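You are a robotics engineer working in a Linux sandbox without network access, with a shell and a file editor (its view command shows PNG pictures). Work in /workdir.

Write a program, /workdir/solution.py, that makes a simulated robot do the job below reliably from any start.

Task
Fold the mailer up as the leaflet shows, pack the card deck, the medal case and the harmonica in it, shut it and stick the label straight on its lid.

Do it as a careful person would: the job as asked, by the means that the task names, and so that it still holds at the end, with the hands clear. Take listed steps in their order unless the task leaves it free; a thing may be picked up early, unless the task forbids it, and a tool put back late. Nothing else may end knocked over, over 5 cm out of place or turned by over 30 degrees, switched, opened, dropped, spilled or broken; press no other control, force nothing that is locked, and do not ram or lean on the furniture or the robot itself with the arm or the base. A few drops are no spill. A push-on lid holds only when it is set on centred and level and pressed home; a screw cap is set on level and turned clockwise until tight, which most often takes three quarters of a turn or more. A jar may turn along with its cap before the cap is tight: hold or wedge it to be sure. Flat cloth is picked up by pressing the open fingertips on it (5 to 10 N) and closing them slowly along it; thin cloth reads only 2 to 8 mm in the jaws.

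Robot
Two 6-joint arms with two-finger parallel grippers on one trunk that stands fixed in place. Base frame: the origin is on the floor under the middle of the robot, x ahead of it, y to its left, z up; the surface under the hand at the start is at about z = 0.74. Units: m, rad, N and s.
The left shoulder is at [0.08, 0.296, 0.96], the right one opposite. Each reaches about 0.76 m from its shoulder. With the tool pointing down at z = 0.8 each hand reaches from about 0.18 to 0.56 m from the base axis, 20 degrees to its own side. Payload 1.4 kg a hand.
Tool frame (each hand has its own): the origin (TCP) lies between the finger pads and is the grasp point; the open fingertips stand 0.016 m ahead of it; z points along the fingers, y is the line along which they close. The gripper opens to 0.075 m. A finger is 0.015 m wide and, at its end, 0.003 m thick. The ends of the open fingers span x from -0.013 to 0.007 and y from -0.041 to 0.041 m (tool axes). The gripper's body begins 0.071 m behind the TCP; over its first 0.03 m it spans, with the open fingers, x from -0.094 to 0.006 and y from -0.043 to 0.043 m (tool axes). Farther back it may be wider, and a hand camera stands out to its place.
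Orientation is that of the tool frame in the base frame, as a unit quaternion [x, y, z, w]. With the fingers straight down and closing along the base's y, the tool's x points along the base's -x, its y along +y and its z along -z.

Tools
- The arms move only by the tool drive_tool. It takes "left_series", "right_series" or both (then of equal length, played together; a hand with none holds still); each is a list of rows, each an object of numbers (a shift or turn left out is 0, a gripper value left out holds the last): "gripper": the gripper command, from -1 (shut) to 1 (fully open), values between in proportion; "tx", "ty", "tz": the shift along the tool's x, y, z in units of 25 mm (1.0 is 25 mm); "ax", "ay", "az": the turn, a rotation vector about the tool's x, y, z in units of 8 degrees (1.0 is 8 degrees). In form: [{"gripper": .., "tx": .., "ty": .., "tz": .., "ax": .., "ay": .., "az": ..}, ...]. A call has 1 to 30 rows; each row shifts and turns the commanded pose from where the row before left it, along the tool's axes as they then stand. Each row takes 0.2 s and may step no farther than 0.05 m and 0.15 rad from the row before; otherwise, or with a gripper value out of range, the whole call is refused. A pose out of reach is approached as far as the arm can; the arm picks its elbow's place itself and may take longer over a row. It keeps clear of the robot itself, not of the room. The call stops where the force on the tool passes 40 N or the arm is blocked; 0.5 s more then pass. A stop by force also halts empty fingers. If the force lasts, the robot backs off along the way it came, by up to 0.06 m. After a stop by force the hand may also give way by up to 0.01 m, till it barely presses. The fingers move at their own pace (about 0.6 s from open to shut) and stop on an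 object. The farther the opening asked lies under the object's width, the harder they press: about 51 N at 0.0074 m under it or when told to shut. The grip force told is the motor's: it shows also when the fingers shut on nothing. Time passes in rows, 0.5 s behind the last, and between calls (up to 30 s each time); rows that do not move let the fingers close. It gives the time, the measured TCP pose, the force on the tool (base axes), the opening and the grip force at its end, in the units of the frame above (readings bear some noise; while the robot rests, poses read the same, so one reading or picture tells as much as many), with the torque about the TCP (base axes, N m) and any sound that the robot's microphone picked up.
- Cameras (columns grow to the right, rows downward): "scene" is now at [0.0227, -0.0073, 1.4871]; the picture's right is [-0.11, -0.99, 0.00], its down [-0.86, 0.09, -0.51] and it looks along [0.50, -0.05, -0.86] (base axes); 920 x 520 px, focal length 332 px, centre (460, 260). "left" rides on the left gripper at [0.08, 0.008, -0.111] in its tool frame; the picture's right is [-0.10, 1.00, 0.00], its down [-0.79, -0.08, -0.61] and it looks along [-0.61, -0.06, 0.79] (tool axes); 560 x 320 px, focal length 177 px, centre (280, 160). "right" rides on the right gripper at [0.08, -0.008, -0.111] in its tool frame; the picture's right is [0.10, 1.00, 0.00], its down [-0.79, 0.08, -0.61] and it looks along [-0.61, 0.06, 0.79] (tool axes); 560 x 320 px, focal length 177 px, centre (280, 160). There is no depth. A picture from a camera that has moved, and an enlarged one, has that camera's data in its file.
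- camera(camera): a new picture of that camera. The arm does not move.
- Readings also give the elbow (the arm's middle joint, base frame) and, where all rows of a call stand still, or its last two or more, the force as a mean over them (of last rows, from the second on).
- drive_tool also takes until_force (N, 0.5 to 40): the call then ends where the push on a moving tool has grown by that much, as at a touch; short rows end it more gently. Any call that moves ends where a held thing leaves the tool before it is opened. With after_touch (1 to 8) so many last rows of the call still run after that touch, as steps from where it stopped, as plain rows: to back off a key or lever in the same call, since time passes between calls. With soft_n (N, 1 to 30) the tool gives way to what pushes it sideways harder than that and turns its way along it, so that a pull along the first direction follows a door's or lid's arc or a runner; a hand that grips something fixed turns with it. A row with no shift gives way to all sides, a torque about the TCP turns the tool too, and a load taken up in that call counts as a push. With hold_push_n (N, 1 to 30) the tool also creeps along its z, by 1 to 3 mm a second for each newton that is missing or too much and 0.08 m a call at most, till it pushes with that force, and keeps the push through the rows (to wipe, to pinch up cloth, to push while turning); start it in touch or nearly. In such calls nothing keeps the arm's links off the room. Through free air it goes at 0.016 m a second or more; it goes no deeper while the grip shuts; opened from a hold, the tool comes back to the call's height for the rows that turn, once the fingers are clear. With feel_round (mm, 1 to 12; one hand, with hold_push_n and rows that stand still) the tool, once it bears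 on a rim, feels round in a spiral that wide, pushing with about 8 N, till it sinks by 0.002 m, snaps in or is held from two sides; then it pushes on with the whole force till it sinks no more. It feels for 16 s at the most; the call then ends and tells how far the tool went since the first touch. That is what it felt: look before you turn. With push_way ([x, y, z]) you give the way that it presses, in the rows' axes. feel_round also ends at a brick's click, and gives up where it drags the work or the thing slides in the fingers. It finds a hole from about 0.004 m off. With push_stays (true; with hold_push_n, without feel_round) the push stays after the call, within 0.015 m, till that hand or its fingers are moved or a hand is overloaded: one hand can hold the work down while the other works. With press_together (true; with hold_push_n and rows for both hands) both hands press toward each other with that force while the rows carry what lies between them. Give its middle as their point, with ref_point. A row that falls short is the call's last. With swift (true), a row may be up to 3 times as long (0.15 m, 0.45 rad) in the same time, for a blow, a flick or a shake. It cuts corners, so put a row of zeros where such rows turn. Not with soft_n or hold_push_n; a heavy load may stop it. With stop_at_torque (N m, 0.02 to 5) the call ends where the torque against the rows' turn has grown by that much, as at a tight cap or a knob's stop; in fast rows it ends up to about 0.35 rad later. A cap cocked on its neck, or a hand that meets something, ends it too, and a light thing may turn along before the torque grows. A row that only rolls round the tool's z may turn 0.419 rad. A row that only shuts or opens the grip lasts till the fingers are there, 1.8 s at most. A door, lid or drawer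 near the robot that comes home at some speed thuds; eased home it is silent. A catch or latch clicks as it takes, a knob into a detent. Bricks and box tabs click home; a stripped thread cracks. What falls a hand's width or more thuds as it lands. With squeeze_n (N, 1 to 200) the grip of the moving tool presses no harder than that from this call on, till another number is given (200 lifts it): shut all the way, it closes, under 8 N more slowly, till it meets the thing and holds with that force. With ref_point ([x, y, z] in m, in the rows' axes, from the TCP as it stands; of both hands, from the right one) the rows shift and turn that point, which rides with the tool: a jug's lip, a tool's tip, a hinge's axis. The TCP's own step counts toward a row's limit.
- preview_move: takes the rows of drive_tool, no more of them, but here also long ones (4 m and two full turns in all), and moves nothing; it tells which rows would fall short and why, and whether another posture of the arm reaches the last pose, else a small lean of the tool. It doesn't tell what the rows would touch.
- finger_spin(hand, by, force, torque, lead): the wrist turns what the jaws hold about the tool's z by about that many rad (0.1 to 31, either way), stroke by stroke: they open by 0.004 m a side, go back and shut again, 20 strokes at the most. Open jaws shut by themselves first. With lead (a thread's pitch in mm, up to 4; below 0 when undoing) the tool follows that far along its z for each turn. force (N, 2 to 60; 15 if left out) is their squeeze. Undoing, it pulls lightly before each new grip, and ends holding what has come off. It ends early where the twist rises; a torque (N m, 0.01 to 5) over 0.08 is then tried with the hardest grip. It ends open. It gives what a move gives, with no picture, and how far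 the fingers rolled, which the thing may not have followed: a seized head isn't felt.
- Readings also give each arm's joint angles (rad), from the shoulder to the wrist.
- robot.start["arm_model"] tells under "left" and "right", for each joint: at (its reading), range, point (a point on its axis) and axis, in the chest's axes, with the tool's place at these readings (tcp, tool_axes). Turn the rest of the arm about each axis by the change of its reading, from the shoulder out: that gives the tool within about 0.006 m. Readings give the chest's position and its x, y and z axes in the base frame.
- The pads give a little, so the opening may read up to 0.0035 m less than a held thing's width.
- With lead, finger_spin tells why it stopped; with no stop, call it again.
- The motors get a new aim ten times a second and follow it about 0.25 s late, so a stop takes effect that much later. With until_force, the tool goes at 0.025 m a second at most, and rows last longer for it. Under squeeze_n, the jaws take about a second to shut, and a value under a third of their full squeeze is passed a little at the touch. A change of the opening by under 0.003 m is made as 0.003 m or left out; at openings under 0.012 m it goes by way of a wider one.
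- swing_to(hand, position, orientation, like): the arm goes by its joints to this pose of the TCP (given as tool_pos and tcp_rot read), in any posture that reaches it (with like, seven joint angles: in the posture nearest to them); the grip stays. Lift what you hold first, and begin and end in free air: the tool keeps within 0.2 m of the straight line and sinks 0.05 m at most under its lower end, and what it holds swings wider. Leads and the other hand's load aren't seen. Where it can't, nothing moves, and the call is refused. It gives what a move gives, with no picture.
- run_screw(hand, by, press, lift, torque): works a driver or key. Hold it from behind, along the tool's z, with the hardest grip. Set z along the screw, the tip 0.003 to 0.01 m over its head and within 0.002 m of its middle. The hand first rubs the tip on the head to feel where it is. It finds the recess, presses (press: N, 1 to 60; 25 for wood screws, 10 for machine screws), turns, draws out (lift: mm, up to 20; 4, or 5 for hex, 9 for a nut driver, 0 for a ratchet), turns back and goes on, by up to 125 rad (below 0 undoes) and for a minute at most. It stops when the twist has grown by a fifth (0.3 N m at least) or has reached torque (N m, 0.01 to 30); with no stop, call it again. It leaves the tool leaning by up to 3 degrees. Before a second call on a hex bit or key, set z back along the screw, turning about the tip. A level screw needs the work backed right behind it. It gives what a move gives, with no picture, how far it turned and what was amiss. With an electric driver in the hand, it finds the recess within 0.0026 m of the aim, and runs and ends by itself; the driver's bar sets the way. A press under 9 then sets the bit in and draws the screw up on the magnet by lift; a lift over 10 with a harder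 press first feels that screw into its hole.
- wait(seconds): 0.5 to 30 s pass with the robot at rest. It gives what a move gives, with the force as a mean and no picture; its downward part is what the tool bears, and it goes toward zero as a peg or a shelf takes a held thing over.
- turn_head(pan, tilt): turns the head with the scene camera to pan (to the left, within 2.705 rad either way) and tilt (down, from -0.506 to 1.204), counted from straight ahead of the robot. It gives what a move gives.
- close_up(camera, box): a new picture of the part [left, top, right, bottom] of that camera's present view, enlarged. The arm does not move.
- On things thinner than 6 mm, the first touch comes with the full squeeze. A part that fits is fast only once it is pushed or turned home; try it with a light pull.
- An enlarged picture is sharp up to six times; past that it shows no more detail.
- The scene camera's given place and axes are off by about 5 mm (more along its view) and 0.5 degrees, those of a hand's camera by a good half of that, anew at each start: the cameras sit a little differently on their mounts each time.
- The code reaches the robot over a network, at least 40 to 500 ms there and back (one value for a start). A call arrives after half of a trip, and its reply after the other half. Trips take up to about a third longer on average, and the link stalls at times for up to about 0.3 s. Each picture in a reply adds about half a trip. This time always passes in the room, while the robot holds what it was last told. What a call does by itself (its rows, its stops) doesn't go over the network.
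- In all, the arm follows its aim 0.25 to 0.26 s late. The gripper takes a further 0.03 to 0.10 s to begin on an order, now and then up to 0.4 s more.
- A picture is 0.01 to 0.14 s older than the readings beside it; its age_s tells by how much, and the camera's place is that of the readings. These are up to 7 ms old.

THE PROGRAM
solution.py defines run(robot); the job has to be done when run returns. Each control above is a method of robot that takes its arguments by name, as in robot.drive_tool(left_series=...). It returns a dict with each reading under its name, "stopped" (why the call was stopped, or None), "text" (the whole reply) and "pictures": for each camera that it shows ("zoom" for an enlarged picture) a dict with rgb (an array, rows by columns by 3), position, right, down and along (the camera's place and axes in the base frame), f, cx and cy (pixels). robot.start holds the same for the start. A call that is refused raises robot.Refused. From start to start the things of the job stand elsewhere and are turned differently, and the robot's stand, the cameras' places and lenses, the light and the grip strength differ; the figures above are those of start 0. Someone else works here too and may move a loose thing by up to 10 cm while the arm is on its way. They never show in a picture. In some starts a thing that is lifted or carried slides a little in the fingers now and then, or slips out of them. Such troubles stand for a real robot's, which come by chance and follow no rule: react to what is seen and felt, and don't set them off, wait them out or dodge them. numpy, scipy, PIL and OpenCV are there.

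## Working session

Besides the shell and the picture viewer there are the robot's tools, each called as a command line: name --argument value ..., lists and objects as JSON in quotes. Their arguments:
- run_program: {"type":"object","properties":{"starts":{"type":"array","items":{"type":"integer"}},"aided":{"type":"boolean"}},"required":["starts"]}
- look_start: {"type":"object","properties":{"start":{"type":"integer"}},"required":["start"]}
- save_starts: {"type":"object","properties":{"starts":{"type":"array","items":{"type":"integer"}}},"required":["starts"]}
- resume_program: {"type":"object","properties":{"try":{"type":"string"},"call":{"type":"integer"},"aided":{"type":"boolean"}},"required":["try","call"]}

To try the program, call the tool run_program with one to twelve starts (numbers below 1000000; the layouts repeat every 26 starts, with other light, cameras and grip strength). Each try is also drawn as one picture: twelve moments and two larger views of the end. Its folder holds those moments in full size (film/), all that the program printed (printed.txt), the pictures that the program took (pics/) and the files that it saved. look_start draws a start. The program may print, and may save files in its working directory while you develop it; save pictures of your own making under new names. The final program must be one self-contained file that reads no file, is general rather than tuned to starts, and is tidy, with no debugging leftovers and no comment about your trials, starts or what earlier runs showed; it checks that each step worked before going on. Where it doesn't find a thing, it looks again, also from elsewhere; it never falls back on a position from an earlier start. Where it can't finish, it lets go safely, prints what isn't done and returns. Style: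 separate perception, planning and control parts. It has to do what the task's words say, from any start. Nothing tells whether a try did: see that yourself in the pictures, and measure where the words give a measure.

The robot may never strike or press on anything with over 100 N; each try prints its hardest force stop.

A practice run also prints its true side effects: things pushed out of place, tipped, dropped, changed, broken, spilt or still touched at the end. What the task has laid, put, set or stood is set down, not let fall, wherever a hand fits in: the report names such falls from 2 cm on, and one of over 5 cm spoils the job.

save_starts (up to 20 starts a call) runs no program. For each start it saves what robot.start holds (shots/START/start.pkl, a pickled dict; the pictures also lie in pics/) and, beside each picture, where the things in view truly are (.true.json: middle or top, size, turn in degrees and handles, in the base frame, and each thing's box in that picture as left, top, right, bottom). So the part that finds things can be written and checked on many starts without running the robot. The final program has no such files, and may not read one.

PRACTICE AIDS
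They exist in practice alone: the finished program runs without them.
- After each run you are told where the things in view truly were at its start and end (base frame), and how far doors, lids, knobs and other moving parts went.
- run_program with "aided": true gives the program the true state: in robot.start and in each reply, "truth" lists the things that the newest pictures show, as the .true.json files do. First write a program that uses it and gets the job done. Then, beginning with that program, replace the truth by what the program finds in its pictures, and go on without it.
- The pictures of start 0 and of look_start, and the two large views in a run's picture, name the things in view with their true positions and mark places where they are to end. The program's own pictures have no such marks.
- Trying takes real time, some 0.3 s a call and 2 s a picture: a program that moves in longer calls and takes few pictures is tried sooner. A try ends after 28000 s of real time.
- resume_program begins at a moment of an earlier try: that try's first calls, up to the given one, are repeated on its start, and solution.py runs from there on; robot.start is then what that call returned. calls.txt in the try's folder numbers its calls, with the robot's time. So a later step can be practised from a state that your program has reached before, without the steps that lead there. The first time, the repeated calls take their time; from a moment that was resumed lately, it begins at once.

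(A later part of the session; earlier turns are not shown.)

View /workdir/dev/t.png

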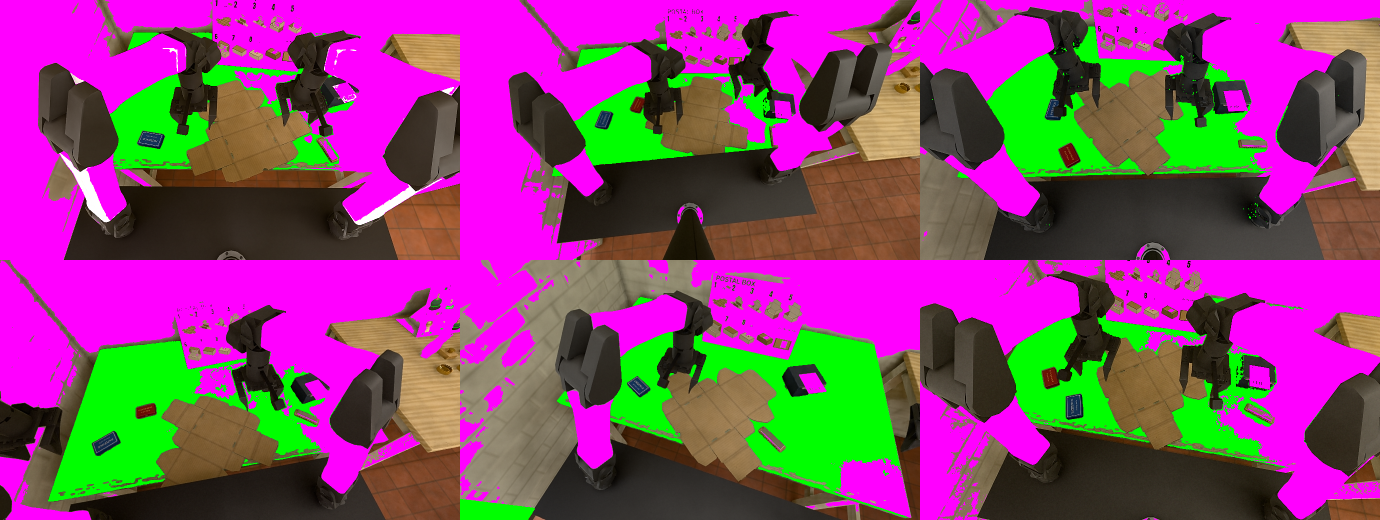

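```bash
cd /workdir && ls src exp dev && wc -l src/*.py && cat src/a_geo.py src/b_arm.py src/c_mailer.py
```

```text
dev:
armm.py
base0.py
c12.pkl
cal.pkl
cal0.py
cal1.py
cal12.py
cal12n.py
cal2.py
cal3.py
cal4.py
cal5.py
col.py
ctl0.py
ctl1.py
ctl2.py
dry.py
ds.pkl
ds.py
e1.py
e2.py
e3.py
fake.py
h.py
kin.py
lay.py
lg
lib.py
m0.png
m12.png
m18.png
m24.png
m6.png
mk
mk.sh
obs.pkl
p1.py
pc1.py
pc2.py
q1.py
q2.py
q3.py
q4.py
sheet.py
sph.py
t.png
t.py
t2.png
tr0.py
tr1.py
u.py

exp:
back1.py
back2.py
back3.py
creep.py
ear1.py
flick1.py
flick2.py
flick3.py
front1.py
lab0.py
lab1.py
lab2.py
lid1.py
lid2.py
p2.py
p3.py
p4.py
p5.py
p6.py
pack1.py
prim.py
right1.py
right2.py
right3.py
side1.py
side2.py
walls0.py
walls1.py
walls2.py

src:
a_geo.py
b_arm.py
c_mailer.py
d1_view.py
d2_track.py
d3_things.py
d4_calib.py
e_plan.py
f_control.py
   71 src/a_geo.py
  160 src/b_arm.py
  164 src/c_mailer.py
   86 src/d1_view.py
  146 src/d2_track.py
  158 src/d3_things.py
   78 src/d4_calib.py
  210 src/e_plan.py
  153 src/f_control.py
 1226 total
import numpy as np
import cv2
from scipy.ndimage import map_coordinates
from scipy.optimize import least_squares
from scipy.spatial.transform import Rotation

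# ======================================================================
# Geometry
# ======================================================================

EX, EY, EZ = np.eye(3)
SIDES = ("left", "right")
TABLE_Z = 0.74


def unit(v):
    v = np.asarray(v, float)
    return v / np.maximum(np.linalg.norm(v, axis=-1, keepdims=True), 1e-12)


def dot(a, b):
    return np.sum(a * b, axis=-1)


def rotation(vector):
    """Rotation matrix of a rotation vector (rad); also for a stack of them."""
    return Rotation.from_rotvec(vector).as_matrix()


def rotation_vector(matrix):
    return Rotation.from_matrix(matrix).as_rotvec()


def turned(axis, degrees):
    """Matrix of a turn about a unit axis; also for a stack of angles."""
    x, y, z = axis
    cross = np.array([[0, -z, y], [z, 0, -x], [-y, x, 0]], float)
    angle = np.radians(degrees)[..., None, None]
    return np.eye(3) + np.sin(angle) * cross + (1 - np.cos(angle)) * cross @ cross


def frame(axes=np.eye(3), origin=(0, 0, 0)):
    """Homogeneous transform; axes and origin may be stacks."""
    axes, origin = np.asarray(axes, float), np.asarray(origin, float)
    result = np.zeros(np.broadcast_shapes(axes.shape[:-2], origin.shape[:-1]) + (4, 4))
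    result[..., :3, :3] = axes
    result[..., :3, 3] = origin
    result[..., 3, 3] = 1
    return result


def inverse(T):
    axes = np.swapaxes(T[..., :3, :3], -1, -2)
    return frame(axes, -(axes @ T[..., :3, 3:])[..., 0])


def place(T, points):
    """Points given in the frame T, in the frame that T is given in."""
    points = np.asarray(points, float)
    if points.ndim == 1:
        return T[..., :3, :3] @ points + T[..., :3, 3]
    return points @ np.swapaxes(T[..., :3, :3], -1, -2) + T[..., None, :3, 3]


def level(x, y, yaw, z=TABLE_Z):
    """The frame of a thing that lies level; also for stacks."""
    return frame(turned(EZ, yaw), np.stack(np.broadcast_arrays(x, y, z), -1))


def wrap(degrees, period=360):
    return (degrees + period / 2) % period - period / 2


# ======================================================================
# Model of an arm
# ======================================================================

UPPER_ARM, FOREARM, FOREARM_OFFSET, WRIST_LINK = 0.264, 0.245, 0.060, 0.074
SHOULDER_OFFSET = 0.020
TCP_FROM_WRIST = np.array([0.044, 0.0, 0.1664])
USED_JOINTS = [0, 1, 3, 4, 5, 6]
LINK_MASSES = (1.47, 0.98, 0.47, 0.40, 0.60)
JOINT_STIFFNESS = np.array([80.0, 80.0, 80.0, 10.0, 10.0, 10.0])
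JOINT_LAG = np.array([0.0025, 0.005, 0.003, 0.002, 0.004, 0.0035])
TIP = np.array([0.001, 0.0, 0.016])
WIDE_OPEN = 0.075

# Spread of an arm's errors: joint zeros, tilt and shift of its foot, shift and turn of its camera, sag.
ERROR_SPREAD = np.repeat([0.04, 0.04, 0.014, 0.009, 0.003, 0.005, 0.003, 0.003], 3)


def capsule_spheres(capsules):
    """Rows (link, x, y, z, radius) that fill capsules given as (link, end, end, radius)."""
    rows = []
    for link, a, b, radius in capsules:
        count = int(np.ceil(np.linalg.norm(np.subtract(a, b)) / max(radius, 0.008))) + 1
        rows += [(link, *centre, radius) for centre in np.linspace(a, b, count)]
    return np.array(rows)


BODY_SPHERES = capsule_spheres(
    [(5, (x, -0.029, -0.086), (x, 0.029, -0.086), 0.018) for x in (-0.078, -0.055, -0.033, -0.010)]
    + [(5, (-0.01, 0, -0.115), (0.07, 0, -0.118), 0.010), (5, (0.087, 0, -0.12), (0.087, 0, -0.12), 0.021),
       (4, (0, 0, 0), (0, 0, 0.06), 0.034), (3, (-0.04, 0, 0.074), (-0.066, 0, 0.074), 0.039),
       (3, (-0.04, 0, 0.03), (-0.05, 0, 0.06), 0.027), (3, (0, -0.02, 0), (0, 0.02, 0), 0.034),
       (2, (-0.055, 0, 0.02), (-0.06, 0, 0.22), 0.037), (2, (0, -0.02, 0), (0, 0.02, 0), 0.042),
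       (1, (0, 0, 0.12), (0, 0, 0.24), 0.04)])

# A finger is a wedge: by height z, the far end of its slanted edge and its half thickness.
FINGER_SPHERES = capsule_spheres(
    [(5, (0.006 - r, r, z), (far + r, r, z), r) for z, far, r in (
        (0.0145, -0.005, 0.0015), (0.008, -0.012, 0.0025), (0.0, -0.020, 0.0037), (-0.01, -0.030, 0.0052),
        (-0.021, -0.041, 0.0068), (-0.034, -0.054, 0.0087), (-0.047, -0.073, 0.0105), (-0.06, -0.094, 0.0125))])
NO_LOAD = np.zeros((0, 5))


class Arm:
    """Kinematics of one arm. Joint angles and poses may be stacks."""

    def __init__(self, start, side):
        self.side = side
        model = start["arm_model"][side]
        self.limits = np.array(model["range"])[USED_JOINTS]
        points = np.array(model["point"]) + start["chest position"]
        self.base = np.array([points[0][0], points[0][1], points[1][2]])
        self.errors = np.zeros(len(ERROR_SPREAD))
        self.load = NO_LOAD

    def links(self, q):
        """Frames of the turret, upper arm, forearm, wrist link, wrist and tool."""
        q = np.asarray(q, float)
        zero = np.zeros_like(q[..., 0])
        out = np.stack([np.cos(q[..., 0]), -np.sin(q[..., 0]), zero], -1)
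        across = np.stack([np.sin(q[..., 0]), np.cos(q[..., 0]), zero], -1)

        def pitched(angle):
            c, s = np.cos(angle)[..., None], np.sin(angle)[..., None]
            return out * c - EZ * s, out * s + EZ * c

        def axes(x, y, z):
            return np.stack([x, y, z], -1)

        x2, z2 = pitched(q[..., 1])
        x3, z3 = pitched(q[..., 1] + q[..., 2])
        x4, z4 = pitched(q[..., 1] + q[..., 2] + q[..., 3])
        shoulder = self.base + SHOULDER_OFFSET * out
        elbow = shoulder + UPPER_ARM * z2
        knuckle = elbow + FOREARM * z3 - FOREARM_OFFSET * x3
        wrist = knuckle + WRIST_LINK * z4
        c5, s5, c6, s6 = (f(q[..., j, None]) for j in (4, 5) for f in (np.cos, np.sin))
        z5, y5 = z4 * s5 - across * c5, across * s5 + z4 * c5
        tool = axes(x4 * c6 - y5 * s6, x4 * s6 + y5 * c6, z5)
        all_axes = [axes(out, across, EZ + 0 * out), axes(x2, across, z2), axes(x3, across, z3),
                    axes(x4, across, z4), axes(x4, y5, z5), tool]
        origins = [self.base + 0 * out, shoulder, elbow, knuckle, wrist, wrist + tool @ TCP_FROM_WRIST]
        return frame(np.stack(all_axes, -3), np.stack(origins, -2))

    def tool(self, q):
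        return self.links(q)[..., 5, :, :]

    def solve(self, T):
        """Joint angles for tool poses, and how far inside its limits the arm then is (rad)."""
        x, z = T[..., :3, 0], T[..., :3, 2]
        wrist = T[..., :3, 3] - T[..., :3, :3] @ TCP_FROM_WRIST - self.base
        q1 = -np.arctan2(wrist[..., 1], wrist[..., 0])
        out = np.stack([np.cos(q1), -np.sin(q1), 0 * q1], -1)
        across = np.stack([np.sin(q1), np.cos(q1), 0 * q1], -1)
        pitch = np.arctan2(dot(z, out), z[..., 2]) % (2 * np.pi)
        q5 = np.arccos(np.clip(-dot(z, across), -1, 1))
        x4 = out * np.cos(pitch)[..., None] - EZ * np.sin(pitch)[..., None]
        q6 = np.arctan2(-dot(x, np.cross(z, x4)), dot(x, x4))
        r = dot(wrist, out) - SHOULDER_OFFSET - WRIST_LINK * np.sin(pitch)
        h = wrist[..., 2] - WRIST_LINK * np.cos(pitch)
        lower = np.hypot(FOREARM, FOREARM_OFFSET)
        cosine = (r * r + h * h - UPPER_ARM ** 2 - lower ** 2) / (2 * UPPER_ARM * lower)
        bend = np.arccos(np.clip(cosine, -1, 1))
        q2 = np.arctan2(r, h) - np.arctan2(lower * np.sin(bend), UPPER_ARM + lower * np.cos(bend))
        q3 = bend + np.arctan2(FOREARM_OFFSET, FOREARM)
        q = np.stack([q1, q2, q3, pitch - q2 - q3, q5, q6], -1)
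        slack = np.minimum(q - self.limits[:, 0], self.limits[:, 1] - q).min(-1)
        return q, np.minimum(slack, (0.985 - cosine) * 2)

    def jacobian(self, q, point=(0, 0, 0)):
        """Rates of a tool point's place and of the tool's turn, by joint."""
        L = self.links(q)
        axes = np.stack([-L[..., 0, :3, 2], L[..., 1, :3, 1], L[..., 2, :3, 1], L[..., 3, :3, 1],
                         -L[..., 4, :3, 0], -L[..., 5, :3, 2]], -2)
        arms = place(L[..., 5, :, :], point)[..., None, :] - L[..., :3, 3][..., [0, 1, 2, 3, 4, 4], :]
        return np.swapaxes(np.concatenate([np.cross(axes, arms), axes], -1), -1, -2)

    def weight_torques(self, q):
        """Torque of the arm's own weight on each joint (N m)."""
        L = self.links(q)
        origins = L[..., :3, 3]
        centres = [(origins[..., 1, :] + origins[..., 2, :]) / 2, (origins[..., 2, :] + origins[..., 3, :]) / 2,
                   (origins[..., 3, :] + origins[..., 4, :]) / 2, origins[..., 4, :],
                   place(L[..., 5, :, :], [-0.04, 0, -0.1])]
        axes = [L[..., 1, :3, 1], L[..., 2, :3, 1], L[..., 3, :3, 1], -L[..., 4, :3, 0], -L[..., 5, :3, 2]]
        torques = np.zeros(np.shape(q))
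        for j, pivot in enumerate((1, 2, 3, 4, 4)):
            for mass, centre in zip(LINK_MASSES[j:], centres[j:]):
                lever = centre - origins[..., pivot, :]
                torques[..., j + 1] += 9.81 * mass * dot(np.cross(lever, -EZ), axes[j])
        return torques

    def mount(self, errors):
        """How the arm's foot truly stands, against where it is said to stand."""
        tilt = rotation(errors[6:9])
        return frame(tilt, self.base + errors[9:12] - tilt @ self.base)

    def true_links(self, q, errors=None):
        errors = self.errors if errors is None else errors
        bent = q + errors[:6] + errors[18:24] * self.weight_torques(q)
        return self.mount(errors) @ self.links(bent)

    def true_tool(self, q, errors=None):
        return self.true_links(q, errors)[..., 5, :, :]

    def reach(self, T):
        """Motor angles that truly bring the tool to T, and the slack to the limits."""
        bent, stretch = self.solve(inverse(self.mount(self.errors)) @ T)
        q = bent - self.errors[:6] - self.errors[18:24] * self.weight_torques(bent)
        stretch = np.minimum(stretch, self.solve(self.tool(q))[1])
        return q, stretch

    def spheres(self, q, opening):
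        """Centres and radii of spheres that cover the arm; the fingers' come first."""
        fingers = np.concatenate([(FINGER_SPHERES + [0, 0, opening / 2, 0, 0]) * [1, 1, s, 1, 1] for s in (1, -1)])
        table = np.concatenate([fingers, BODY_SPHERES, self.load])
        L = self.true_links(q)[..., table[:, 0].astype(int), :, :]
        return (L[..., :3, :3] @ table[:, 1:4, None])[..., 0] + L[..., :3, 3], table[:, 4]


# ======================================================================
# Model of the mailer and of the room
# ======================================================================

CARD = 0.003
SIGN = {"left": -1, "right": 1}
OTHER = {"left": "right", "right": "left"}


class Panel:
    """A convex piece of the blank, in the flat blank's axes: x right, y toward the lid, z up."""

    def __init__(self, corners, parent=None, hinge=(0, 0), outward=(1, 0)):
        corners = np.array(corners, float)
        if cv2.contourArea(corners.astype(np.float32), oriented=True) < 0:
            corners = corners[::-1]
        self.corners = np.c_[corners, np.zeros(len(corners))]
        self.normals = unit(np.cross(np.roll(self.corners, -1, 0) - self.corners, EZ))
        self.parent = parent
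        self.hinge = np.array([*hinge, 0.0])
        self.outward = np.array([*outward, 0.0])
        self.axis = np.cross(self.outward, EZ)

    def outside(self, points):
        """How far points lie outside the outline, seen along the panel's normal."""
        return (points @ self.normals.T - dot(self.corners, self.normals)).max(-1)


def blank_panels():
    def both_ways(half):
        return half + [(-x, y) for x, y in half[::-1]]

    panels = {
        "base": Panel(both_ways([(0.0983, -0.059), (0.0983, 0.059)])),
        "front wall": Panel(both_ways([(0.095, -0.1315), (0.095, -0.059)]), "base", (0, -0.059), (0, -1)),
        "back wall": Panel(both_ways([(0.095, 0.059), (0.095, 0.132)]), "base", (0, 0.059), (0, 1)),
        "lid": Panel(both_ways([(0.0868, 0.132), (0.0868, 0.2469)]), "back wall", (0, 0.132), (0, 1)),
        "tuck flap": Panel(both_ways([(0.0822, 0.2469), (0.0822, 0.2935), (0.0763, 0.3076), (0.0622, 0.3135)]),
                           "lid", (0, 0.2469), (0, 1))}
    ear = [(0.095, 0.0625), (0.146, 0.0625), (0.149, 0.0655), (0.149, 0.115), (0.123, 0.128), (0.095, 0.130)]
    wing = [(0.0868, 0.1335), (0.105, 0.137), (0.120, 0.146), (0.136, 0.163), (0.150, 0.183), (0.150, 0.2175),
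            (0.0868, 0.240)]

    def strip(near, far, near_half, far_half):
        return [(near, -near_half), (far, -far_half), (far, far_half), (near, near_half)]

    for side, s in SIGN.items():
        for name, corners, parent, hinge in (
                ("front ear", [(x, -y) for x, y in ear], "front wall", 0.095),
                ("back ear", ear, "back wall", 0.095),
                ("lid wing", wing, "lid", 0.0868),
                ("outer wall", strip(0.0983, 0.1713, 0.0605, 0.0605), "base", 0.0983),
                ("wall top", strip(0.1713, 0.1782, 0.0565, 0.0565), side + " outer wall", 0.1713),
                ("inner wall", strip(0.1782, 0.2487, 0.0565, 0.054), side + " wall top", 0.1782)):
            panels[f"{side} {name}"] = Panel([(s * x, y) for x, y in corners], parent, (s * hinge, 0), (s, 0))
    return panels


PANELS = blank_panels()
CREASES = [name for name in PANELS if name != "base"]


def off_blank(points):
    """How far points lie outside the flat blank."""
    return np.min([panel.outside(points) for panel in PANELS.values()], axis=0)


class Rim:
    """Points along the rims of all panels, with their panel's number and the ways along and out of the rim."""

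    def __init__(self, step):
        rows = []
        for number, panel in enumerate(PANELS.values()):
            for a, b, out in zip(panel.corners, np.roll(panel.corners, -1, 0), panel.normals):
                count = max(1, round(np.linalg.norm(b - a) / step))
                rows += [(number, a + (b - a) * (k + 0.5) / count, unit(b - a), out) for k in range(count)]
        self.panel, self.points, self.along, self.out = (np.array(column) for column in zip(*rows))
        x, y = np.abs(self.points[:, 0]), self.points[:, 1]
        self.plain = ~((x < 0.014) & (y < -0.13) | (x > 0.248) & (np.abs(np.abs(y) - 0.0315) < 0.014))
        self.cut = off_blank(self.points + 0.0007 * self.out) > 0
        self.open = self.plain & (off_blank(self.points + 0.009 * self.out) > 0.007)


RIM = Rim(0.008)
OUTLINE = RIM.points[RIM.cut]


class Mailer:
    """Where the mailer lies and how far each crease is folded (degrees); the numbers may be stacks."""

    def __init__(self, x, y, yaw, angles=None):
        self.x, self.y, self.yaw = x, y, yaw
        self.angles = dict(angles or dict.fromkeys(CREASES, 0.0))
        self.pose = level(x, y, yaw, TABLE_Z + CARD / 2)

    @staticmethod
    def of(numbers):
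        x, y, yaw, *angles = np.moveaxis(numbers, -1, 0)
        return Mailer(x, y, yaw, zip(CREASES, angles))

    def numbers(self):
        return np.array([self.x, self.y, self.yaw, *(self.angles[name] for name in CREASES)], float)

    def folded(self, angles):
        return Mailer(self.x, self.y, self.yaw, {**self.angles, **angles})

    def moved(self, x, y, yaw):
        return Mailer(x, y, yaw, self.angles)

    def frames(self):
        """For each panel, the transform from the flat blank's axes to the room."""
        frames = {"base": self.pose}
        for name in CREASES:
            panel = PANELS[name]
            fold = turned(panel.axis, self.angles[name])
            frames[name] = frames[panel.parent] @ frame(fold, panel.hinge - fold @ panel.hinge)
        return frames

    def point(self, x, y, z):
        return place(self.pose, [x, y, z])

    def way(self, x, y, z):
        return self.pose[:3, :3] @ unit([x, y, z])

    def distance(self, points, skip=()):
        """Distance of points from the card."""
        nearest = np.full(points.shape[:-1], np.inf)
        for name, T in self.frames().items():
            if name not in skip:
                local = (points - T[:3, 3]) @ T[:3, :3]
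                across = np.abs(local[..., 2]) - CARD / 2
                along = PANELS[name].outside(local)
                gap = np.hypot(np.maximum(across, 0), np.maximum(along, 0)) + np.minimum(np.maximum(across, along), 0)
                nearest = np.minimum(nearest, gap)
        return nearest


class Block:
    """An upright box: an item, the feeder, the leaflet's stand, the robot's platform."""

    def __init__(self, centre, yaw, size):
        self.centre, self.yaw, self.size = np.array(centre, float), yaw, np.array(size, float)
        self.pose = frame(turned(EZ, yaw), self.centre)

    def distance(self, points):
        beyond = np.abs((points - self.centre) @ self.pose[:3, :3]) - self.size / 2
        return np.linalg.norm(np.maximum(beyond, 0), axis=-1) + np.minimum(beyond.max(-1), 0)

    def corners(self):
        return place(self.pose, np.array([(x, y, z) for x in (-1, 1) for y in (-1, 1) for z in (-1, 1)]) * self.size / 2)


def feeder_under(label):
    yaw = np.degrees(np.arctan2(label[1, 0], label[0, 0]))
    return Block(place(label, [0, 0.038, -0.0375]), yaw, (0.12, 0.118, 0.075))


ITEMS = {"card deck": (0.088, 0.056, 0.017), "medal case": (0.08, 0.05, 0.017), "harmonica": (0.102, 0.027, 0.017)}
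LABEL = (0.07, 0.09)
LABEL_Z = TABLE_Z + 0.075
PLATFORM = Block((-0.05, 0, 0.885), 0, (0.41, 0.84, 0.045))
TRUNK = Block((-0.03, 0, 1.1), 0, (0.18, 0.14, 0.9))
```

```bash
cd /workdir && cat src/d1_view.py src/d3_things.py src/d4_calib.py
```

```text
# ======================================================================
# Perception: pictures
# ======================================================================

class View:
    """A picture and its camera, with the pixels sorted by colour."""

    def __init__(self, picture, correction=np.eye(4), tint=None):
        axes = Rotation.from_matrix(np.transpose([picture[name] for name in ("right", "down", "along")])).as_matrix()
        self.stated = frame(axes, picture["position"])
        self.pose = correction @ self.stated
        self.f, self.centre = picture["f"], np.array([picture["cx"], picture["cy"]]) - 0.5
        self.size = np.array(picture["rgb"].shape[1::-1])
        logs = np.log(cv2.GaussianBlur(picture["rgb"].astype(np.float32), (0, 0), 0.8) + 6)
        self.light = logs[..., 1]
        chroma = logs[..., ::2] - logs[..., 1:2]
        self.tint = self.table_tint(chroma) if tint is None else tint
        self.red, self.blue = np.moveaxis(chroma - self.tint.astype(np.float32), -1, 0)
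        self.cardness = np.clip((self.red - 0.04) / 0.2, 0, 1)
        self.table = (np.abs(self.red) < 0.06) & (self.blue < 0.1) & (self.blue > -0.6)
        self.card = (self.red > 0.17) & (self.red < 0.4 - 0.15 * self.blue) & (self.blue < -0.07)

    @property
    def eye(self):
        return self.pose[:3, 3]

    def table_tint(self, chroma):
        """The commonest green where the table must be."""
        spots = np.stack(np.meshgrid(np.arange(0.3, 0.68, 0.005), np.arange(-0.55, 0.55, 0.005), TABLE_Z), -1)
        values = self.sample(chroma, spots.reshape(-1, 3), np.nan)
        values = values[(values[:, 1] < -0.08) & (values[:, 0] < 0.1) & (values.sum(1) < -0.13)]
        near = np.abs(values[::10, None] - values) < [0.02, 0.05]
        return np.median(values[near.all(-1)[near.all(-1).sum(1).argmax()]], axis=0)

    def pixels(self, points):
        local = (points - self.eye) @ self.pose[:3, :3]
        return self.centre + self.f * local[..., :2] / np.maximum(local[..., 2:], 1e-4)

    def rays(self, pixels):
        local = np.concatenate([(pixels - self.centre) / self.f, np.ones_like(pixels[..., :1])], -1)
        return local @ self.pose[:3, :3].T

    def at_height(self, pixels, z):
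        rays = self.rays(np.asarray(pixels, float))
        return self.eye + rays * ((z - self.eye[2]) / np.minimum(rays[..., 2:], -1e-3))

    def sample(self, image, points, outside=0):
        """The image's values where the points show in it."""
        pixels = np.clip(self.pixels(points), -9, 9999).astype(np.float32).reshape(-1, 2)
        grid = np.resize(pixels, (len(pixels) // 512 + 1, 512, 2))
        values = cv2.remap(image.astype(np.float32, copy=False), grid, None, cv2.INTER_LINEAR,
                           borderValue=(outside,) * 4)
        return values.reshape(-1, *image.shape[2:])[:len(pixels)].reshape(points.shape[:-1] + image.shape[2:])

    def scale(self, point):
        """Pixels to a metre at a point's distance."""
        return self.f / np.linalg.norm(point - self.eye)

    def known(self, width):
        """Pixels that show card or table and are at least `width` pixels away from anything else."""
        plain = cv2.morphologyEx((self.card | self.table).astype(np.uint8), cv2.MORPH_CLOSE, disc(width))
        return cv2.erode(plain, disc(width)).astype(np.float32)


def disc(radius):
    return cv2.getStructuringElement(cv2.MORPH_ELLIPSE, (2 * round(radius) + 1,) * 2)


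def peaks(profiles, offsets):
    """Where each profile peaks, near peaks being preferred, and how high."""
    index = np.clip(np.argmax(profiles * (1 - 0.5 * (offsets / offsets[-1]) ** 2), axis=1), 1, len(offsets) - 2)
    before, top, after = (profiles[np.arange(len(index)), index + k] for k in (-1, 0, 1))
    shift = np.clip((before - after) / np.minimum(2 * (before - 2 * top + after), -1e-9), -1, 1)
    return offsets[index] + shift * (offsets[1] - offsets[0]), np.where((top >= before) & (top >= after), top, 0)


def robust_step(rates, misses, weights, softness, pull, spread):
    """Least-squares change of some numbers that minds outliers little; the prior wants the change `pull`."""
    change = np.zeros(len(spread))
    for _ in range(4):
        trust = weights / (1 + ((misses - rates @ change) / softness) ** 2)
        information = rates.T * trust @ rates + np.diag(spread ** -2.0)
        change = np.linalg.solve(information, rates.T @ (trust * misses) + pull / spread ** 2)
    return change, information


# ======================================================================
# Perception: things on the table
# ======================================================================

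def rectangle(width, depth, middle=(0, 0)):
    return np.array([(-1, -1), (1, -1), (1, 1), (-1, 1)]) * [width / 2, depth / 2] + middle


def plane_map(view, image, plane, half, step):
    """An image resampled on a plane, within `half` of the plane's origin; rows run along y, columns along x."""
    x, y = (np.arange(-round(h / step), round(h / step) + 1) * step for h in half)
    return view.sample(image, place(plane, np.stack(np.meshgrid(x, y, 0.0), -1)[:, :, 0]))


def painted(polygons, radius, step):
    """A square map that is 1 inside the polygons."""
    middle = round(radius / step)
    canvas = np.zeros((2 * middle + 1,) * 2, np.uint8)
    for polygon in polygons:
        cv2.fillConvexPoly(canvas, np.round((polygon / step + middle) * 16).astype(np.int32), 255, cv2.LINE_AA, 4)
    return canvas.astype(np.float32) / 255


def match_shape(view, plane, half, yaws, step, shape, inside, around, band):
    """Where a shape lies on a plane: (x, y, yaw) in the plane's frame, and a score up to 1.

    `shape` gives convex polygons for a yaw; `inside` and `around` are images that are 1 where a pixel
    fits the shape or the band around it, -1 where it does not and 0 where it tells nothing."""
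    radius = max(np.linalg.norm(polygon, axis=1).max() for polygon in shape(0)) + band + 0.02
    maps = [plane_map(view, image, plane, np.add(half, round(radius / step) * step), step) for image in (inside, around)]
    best = (np.zeros(3), -np.inf)
    for yaw in yaws:
        body = painted(shape(yaw), radius, step)
        ring = cv2.dilate(body, disc(band / step)) - body
        score = sum(cv2.matchTemplate(image, part / part.sum() / 2, cv2.TM_CCORR) for image, part in zip(maps, (body, ring)))
        if score.max() > best[1]:
            rows, columns = np.nonzero(score > score.max() - 0.003)
            best = (np.r_[(np.array([columns.mean(), rows.mean()]) - np.array(score.shape[::-1]) // 2) * step, yaw], score.max())
    return best


def spun(polygon, yaw):
    return polygon @ turned(EZ, yaw)[:2, :2].T


def signed(fits, misfits):
    return fits.astype(np.float32) - misfits


def find_blank(view):
    """The flat blank's rough place, and a score."""
    def shape(yaw):
        return [spun(panel.corners[:, :2], yaw) for panel in PANELS.values()]

    agreement = signed(view.card, view.table)
    (x, y, yaw), score = match_shape(view, level(0.42, 0, 0), (0.3, 0.45), range(0, 360, 3), 0.006, shape,
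                                     agreement, -agreement, 0.025)
    return Mailer(0.42 + x, y, wrap(yaw)), score


def hidden_by(view, mailer, blocks):
    """The pixels that show the mailer or one of the blocks."""
    canvas = np.zeros(view.light.shape, np.uint8)
    solids = [block.corners() for block in blocks]
    if mailer:
        solids += [place(T, PANELS[name].corners) for name, T in mailer.frames().items()]
    for corners in solids:
        if np.all((corners - view.eye) @ view.pose[:3, 2] > 0.01):
            cv2.fillConvexPoly(canvas, cv2.convexHull(view.pixels(corners).astype(np.int32)), 1)
    return cv2.dilate(canvas, disc(1)) > 0


def item_pixels(view, name):
    if name == "card deck":
        mask = (view.blue > 0.55) & (view.red < 0)
    elif name == "medal case":
        mask = view.red > 0.75 - 0.15 * np.minimum(view.blue, 0)
    else:
        bright = view.light > np.median(view.light[view.table]) - 0.55 if view.table.any() else True
        mask = ~view.table & bright & (view.blue < 0.4) & (view.red < 0.6)
    return mask.astype(np.uint8)


def find_item(view, name, middle, half, hidden, floor=TABLE_Z):
    """An item that lies flat within `half` of `middle`, and a score."""
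    size = np.array(ITEMS[name])
    z = floor + size[2] / 2
    mask = item_pixels(view, name)
    width = view.scale(np.r_[middle[:2], z]) * 0.003
    mask = cv2.morphologyEx(mask, cv2.MORPH_CLOSE, disc(max(width, 1))) > 0
    ground = view.table
    if name == "harmonica":
        mask &= ~hidden
    else:
        ground = ground | view.card
    where, yaws = np.array(middle[:2], float), np.arange(0, 180, 6)
    for step in (0.004, 0.0015):
        lean = (where - view.eye[:2]) * size[2] / 2 / (view.eye[2] - z)

        def shape(yaw):
            top = spun(rectangle(*size[:2]), yaw)
            return [cv2.convexHull(np.r_[top + lean, top - lean].astype(np.float32))[:, 0]]

        agreement = signed(mask, ground & ~mask)
        found, score = match_shape(view, level(*where, 0, z), half, yaws, step, shape, agreement, -agreement, 0.008)
        where, yaws, half = where + found[:2], found[2] + np.arange(-8, 9), (0.012, 0.012)
    return Block((*where, z), found[2], size), score


def label_pixels(view):
    paper = (np.abs(view.red - 0.07) < 0.1) & (np.abs(view.blue - 0.13) < 0.15)
    lit = view.light[view.table | view.card]
    return paper & (view.light > (np.median(lit) + 0.15 if len(lit) else 4.8))


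def find_label(view, plane, half, yaws, ground):
    """The label's frame, if it lies in `plane` with `ground` pixels around it, and a score."""
    width = view.scale(plane[:3, 3]) * 0.005
    white = cv2.morphologyEx(label_pixels(view).astype(np.uint8), cv2.MORPH_CLOSE, disc(max(width, 1))) > 0
    inside, around = signed(white, ground & ~white), signed(ground & ~white, white)
    for step in (0.003, 0.001):
        found, score = match_shape(view, plane, half, yaws, step, lambda yaw: [spun(rectangle(*LABEL), yaw)],
                                   inside, around, 0.008)
        plane, yaws, half = plane @ level(*found, 0), np.arange(-5, 5.1, 0.5), (0.008, 0.008)
    return plane, score


def find_feeder(view, middle, half):
    """The frame of the label on its feeder, whose overhanging end lies toward -y, and a score."""
    feeder = (view.blue > 0.25) & (view.red < 0.08) & (view.light < np.median(view.light[view.table]) - 0.4)
    label, score = find_label(view, level(*middle[:2], 0, LABEL_Z), half, np.arange(0, 180, 4), feeder | view.table)
    ends = [np.mean(plane_map(view, feeder, label @ level(0, y, 0, 0), (0.04, 0.012), 0.003)) for y in (0.08, -0.08)]
    return label @ level(0, 0, 180 * (ends[1] > ends[0]), 0), min(score, max(ends))


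def find_table(view):
    """The part of the table that is seen, as a panel, and the leaflet that stands on it, as a block."""
    plane, half, step = level(0.55, 0, 0), np.array([0.5, 0.9]), 0.005

    def patches(mask):
        mask = cv2.morphologyEx(mask.astype(np.uint8), cv2.MORPH_OPEN, disc(2))
        count, labels = cv2.connectedComponents(mask)
        spots = [np.argwhere(labels == k)[:, ::-1] * step - half + plane[:2, 3] for k in range(1, count)]
        return sorted(spots, key=len, reverse=True)

    green = patches(plane_map(view, view.table & (view.light > np.median(view.light[view.table]) - 0.7), plane, half, step) > 0.5)
    green = np.concatenate([spots for spots in green if len(spots) > len(green[0]) / 5])
    table = Panel(cv2.approxPolyDP(cv2.convexHull(green.astype(np.float32)), 0.004, True)[:, 0])
    front, sides = 0.85, (-0.3, 0.3)
    for spots in patches(plane_map(view, label_pixels(view), plane, half, step) > 0.5):
        spots = spots[(table.outside(np.c_[spots, 0 * spots[:, 0]]) < -0.03) & (spots[:, 0] > 0.55)]
        if len(spots) and np.ptp(spots[:, 1]) > 0.25:
            front = min(front, spots[:, 0].min())
            sides = np.percentile(spots[spots[:, 0] < spots[:, 0].min() + 0.12, 1], [0, 100])
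            break
    return table, Block((front + 0.1, np.mean(sides), TABLE_Z + 0.1), 0, (0.2, np.ptp(sides), 0.2))


# ======================================================================
# Perception: calibration on the flat blank
# ======================================================================

def nudged(pose, change):
    """A camera's pose after a shift and a turn about itself, both in the room's axes."""
    return frame(rotation(change[..., 3:]) @ pose[:3, :3], pose[:3, 3] + change[..., :3])


def outline_from(eye, blank):
    """The blank's open outline as seen from a place: points, ways across, and rates of their sight lines by a nudge."""
    axes = blank.pose[:3, :3]
    points, along, out = place(blank.pose, RIM.points[RIM.open]), RIM.along[RIM.open] @ axes.T, RIM.out[RIM.open] @ axes.T
    points = points - EZ * np.sign(dot(out, eye - points))[:, None] * CARD / 2
    across = unit(np.cross(along, eye - points))
    across *= np.sign(dot(across, out))[:, None]
    distance = np.linalg.norm(points - eye, axis=1, keepdims=True)
    return points, across * distance, -np.c_[across, np.cross(points - eye, across)] / distance


def locate_camera(view, blank, spread):
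    """Move the view's camera to where the flat blank says it is; gives the information on it, or None."""
    start, known = view.pose, view.known(2)
    points, across, _ = outline_from(view.eye, blank)
    probes = np.stack([points + k * across for k in (-0.03, -0.012, 0.012, 0.03)])
    agreement = signed(view.card, view.table)
    turns = np.stack(np.meshgrid(*[np.linspace(-2.2, 2.2, 11) * spread[3]] * 3), -1).reshape(-1, 3)
    seen = view.sample(agreement, view.eye + (probes - view.eye) @ rotation(turns)[:, None])
    total = np.r_[0, 0, 0, turns[np.argmax(np.sum(seen * np.array([1, 1, -1, -1])[:, None], axis=(1, 2)))]]
    fine = max(2.5 / view.f, 0.003)
    for reach in (0.04, 0.03, 0.02, 0.012, 0, 0, 0):
        reach = max(min(reach, 2 * spread[3]), fine)
        view.pose = nudged(start, total)
        points, across, rates = outline_from(view.eye, blank)
        offsets = np.linspace(-reach, reach, 25)
        line = points[:, None] + offsets[:, None] * across[:, None]
        gap = across[:, None] * reach / 2.5
        misses, heights = peaks(view.sample(view.cardness, line - gap) - view.sample(view.cardness, line + gap), offsets)
        weights = (heights > 0.4) * view.sample(known, points + misses[:, None] * across)
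        change, information = robust_step(rates, misses, weights * (4 / fine) ** 2, reach / 4, -total, spread)
        total = total + change
    view.pose = nudged(start, total)
    agreeing = np.sum(weights * (np.abs(misses) < fine / 3))
    return information if agreeing >= max(25, 0.7 * weights.sum()) else None


def camera_correction(arm, q, mount, errors):
    """From a hand camera's stated pose to its true one."""
    turn = rotation(errors[15:18])
    wobble = frame(turn, errors[12:15] + mount[:3, 3] - turn @ mount[:3, 3])
    return arm.true_tool(q, errors) @ wobble @ inverse(arm.tool(q))


def camera_nudges(arm, q, mount, errors, poses):
    """The nudges from some poses to those of the hand camera at these joint angles."""
    true = camera_correction(arm, q, mount, errors) @ arm.tool(q) @ mount
    turns = rotation_vector(true[:, :3, :3] @ np.swapaxes(poses[:, :3, :3], 1, 2))
    return np.c_[true[:, :3, 3] - poses[:, :3, 3], turns]


def whitening(arm, q, mount, information):
    """Matrices that scale the errors of located cameras, and the play in the joints, to 1."""
    J = arm.jacobian(q, mount[:3, 3])
    return np.linalg.inv(np.linalg.cholesky(np.linalg.inv(information) + 0.0012 ** 2 * J @ np.swapaxes(J, 1, 2)))


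def fit_arm(arm, mount, sightings):
    """The arm's errors from sightings (joint angles, located camera, information); and the misfit per sighting."""
    q, poses, information = (np.array(column) for column in zip(*sightings))
    white = whitening(arm, q, mount, information)

    def misfits(errors):
        return np.r_[(white @ camera_nudges(arm, q, mount, errors, poses)[..., None]).ravel(), errors / ERROR_SPREAD]

    result = least_squares(misfits, arm.errors, x_scale=ERROR_SPREAD, loss="soft_l1", f_scale=2)
    return result.x, np.sqrt(np.mean(result.fun[:6 * len(q)].reshape(-1, 6) ** 2, axis=1))
```

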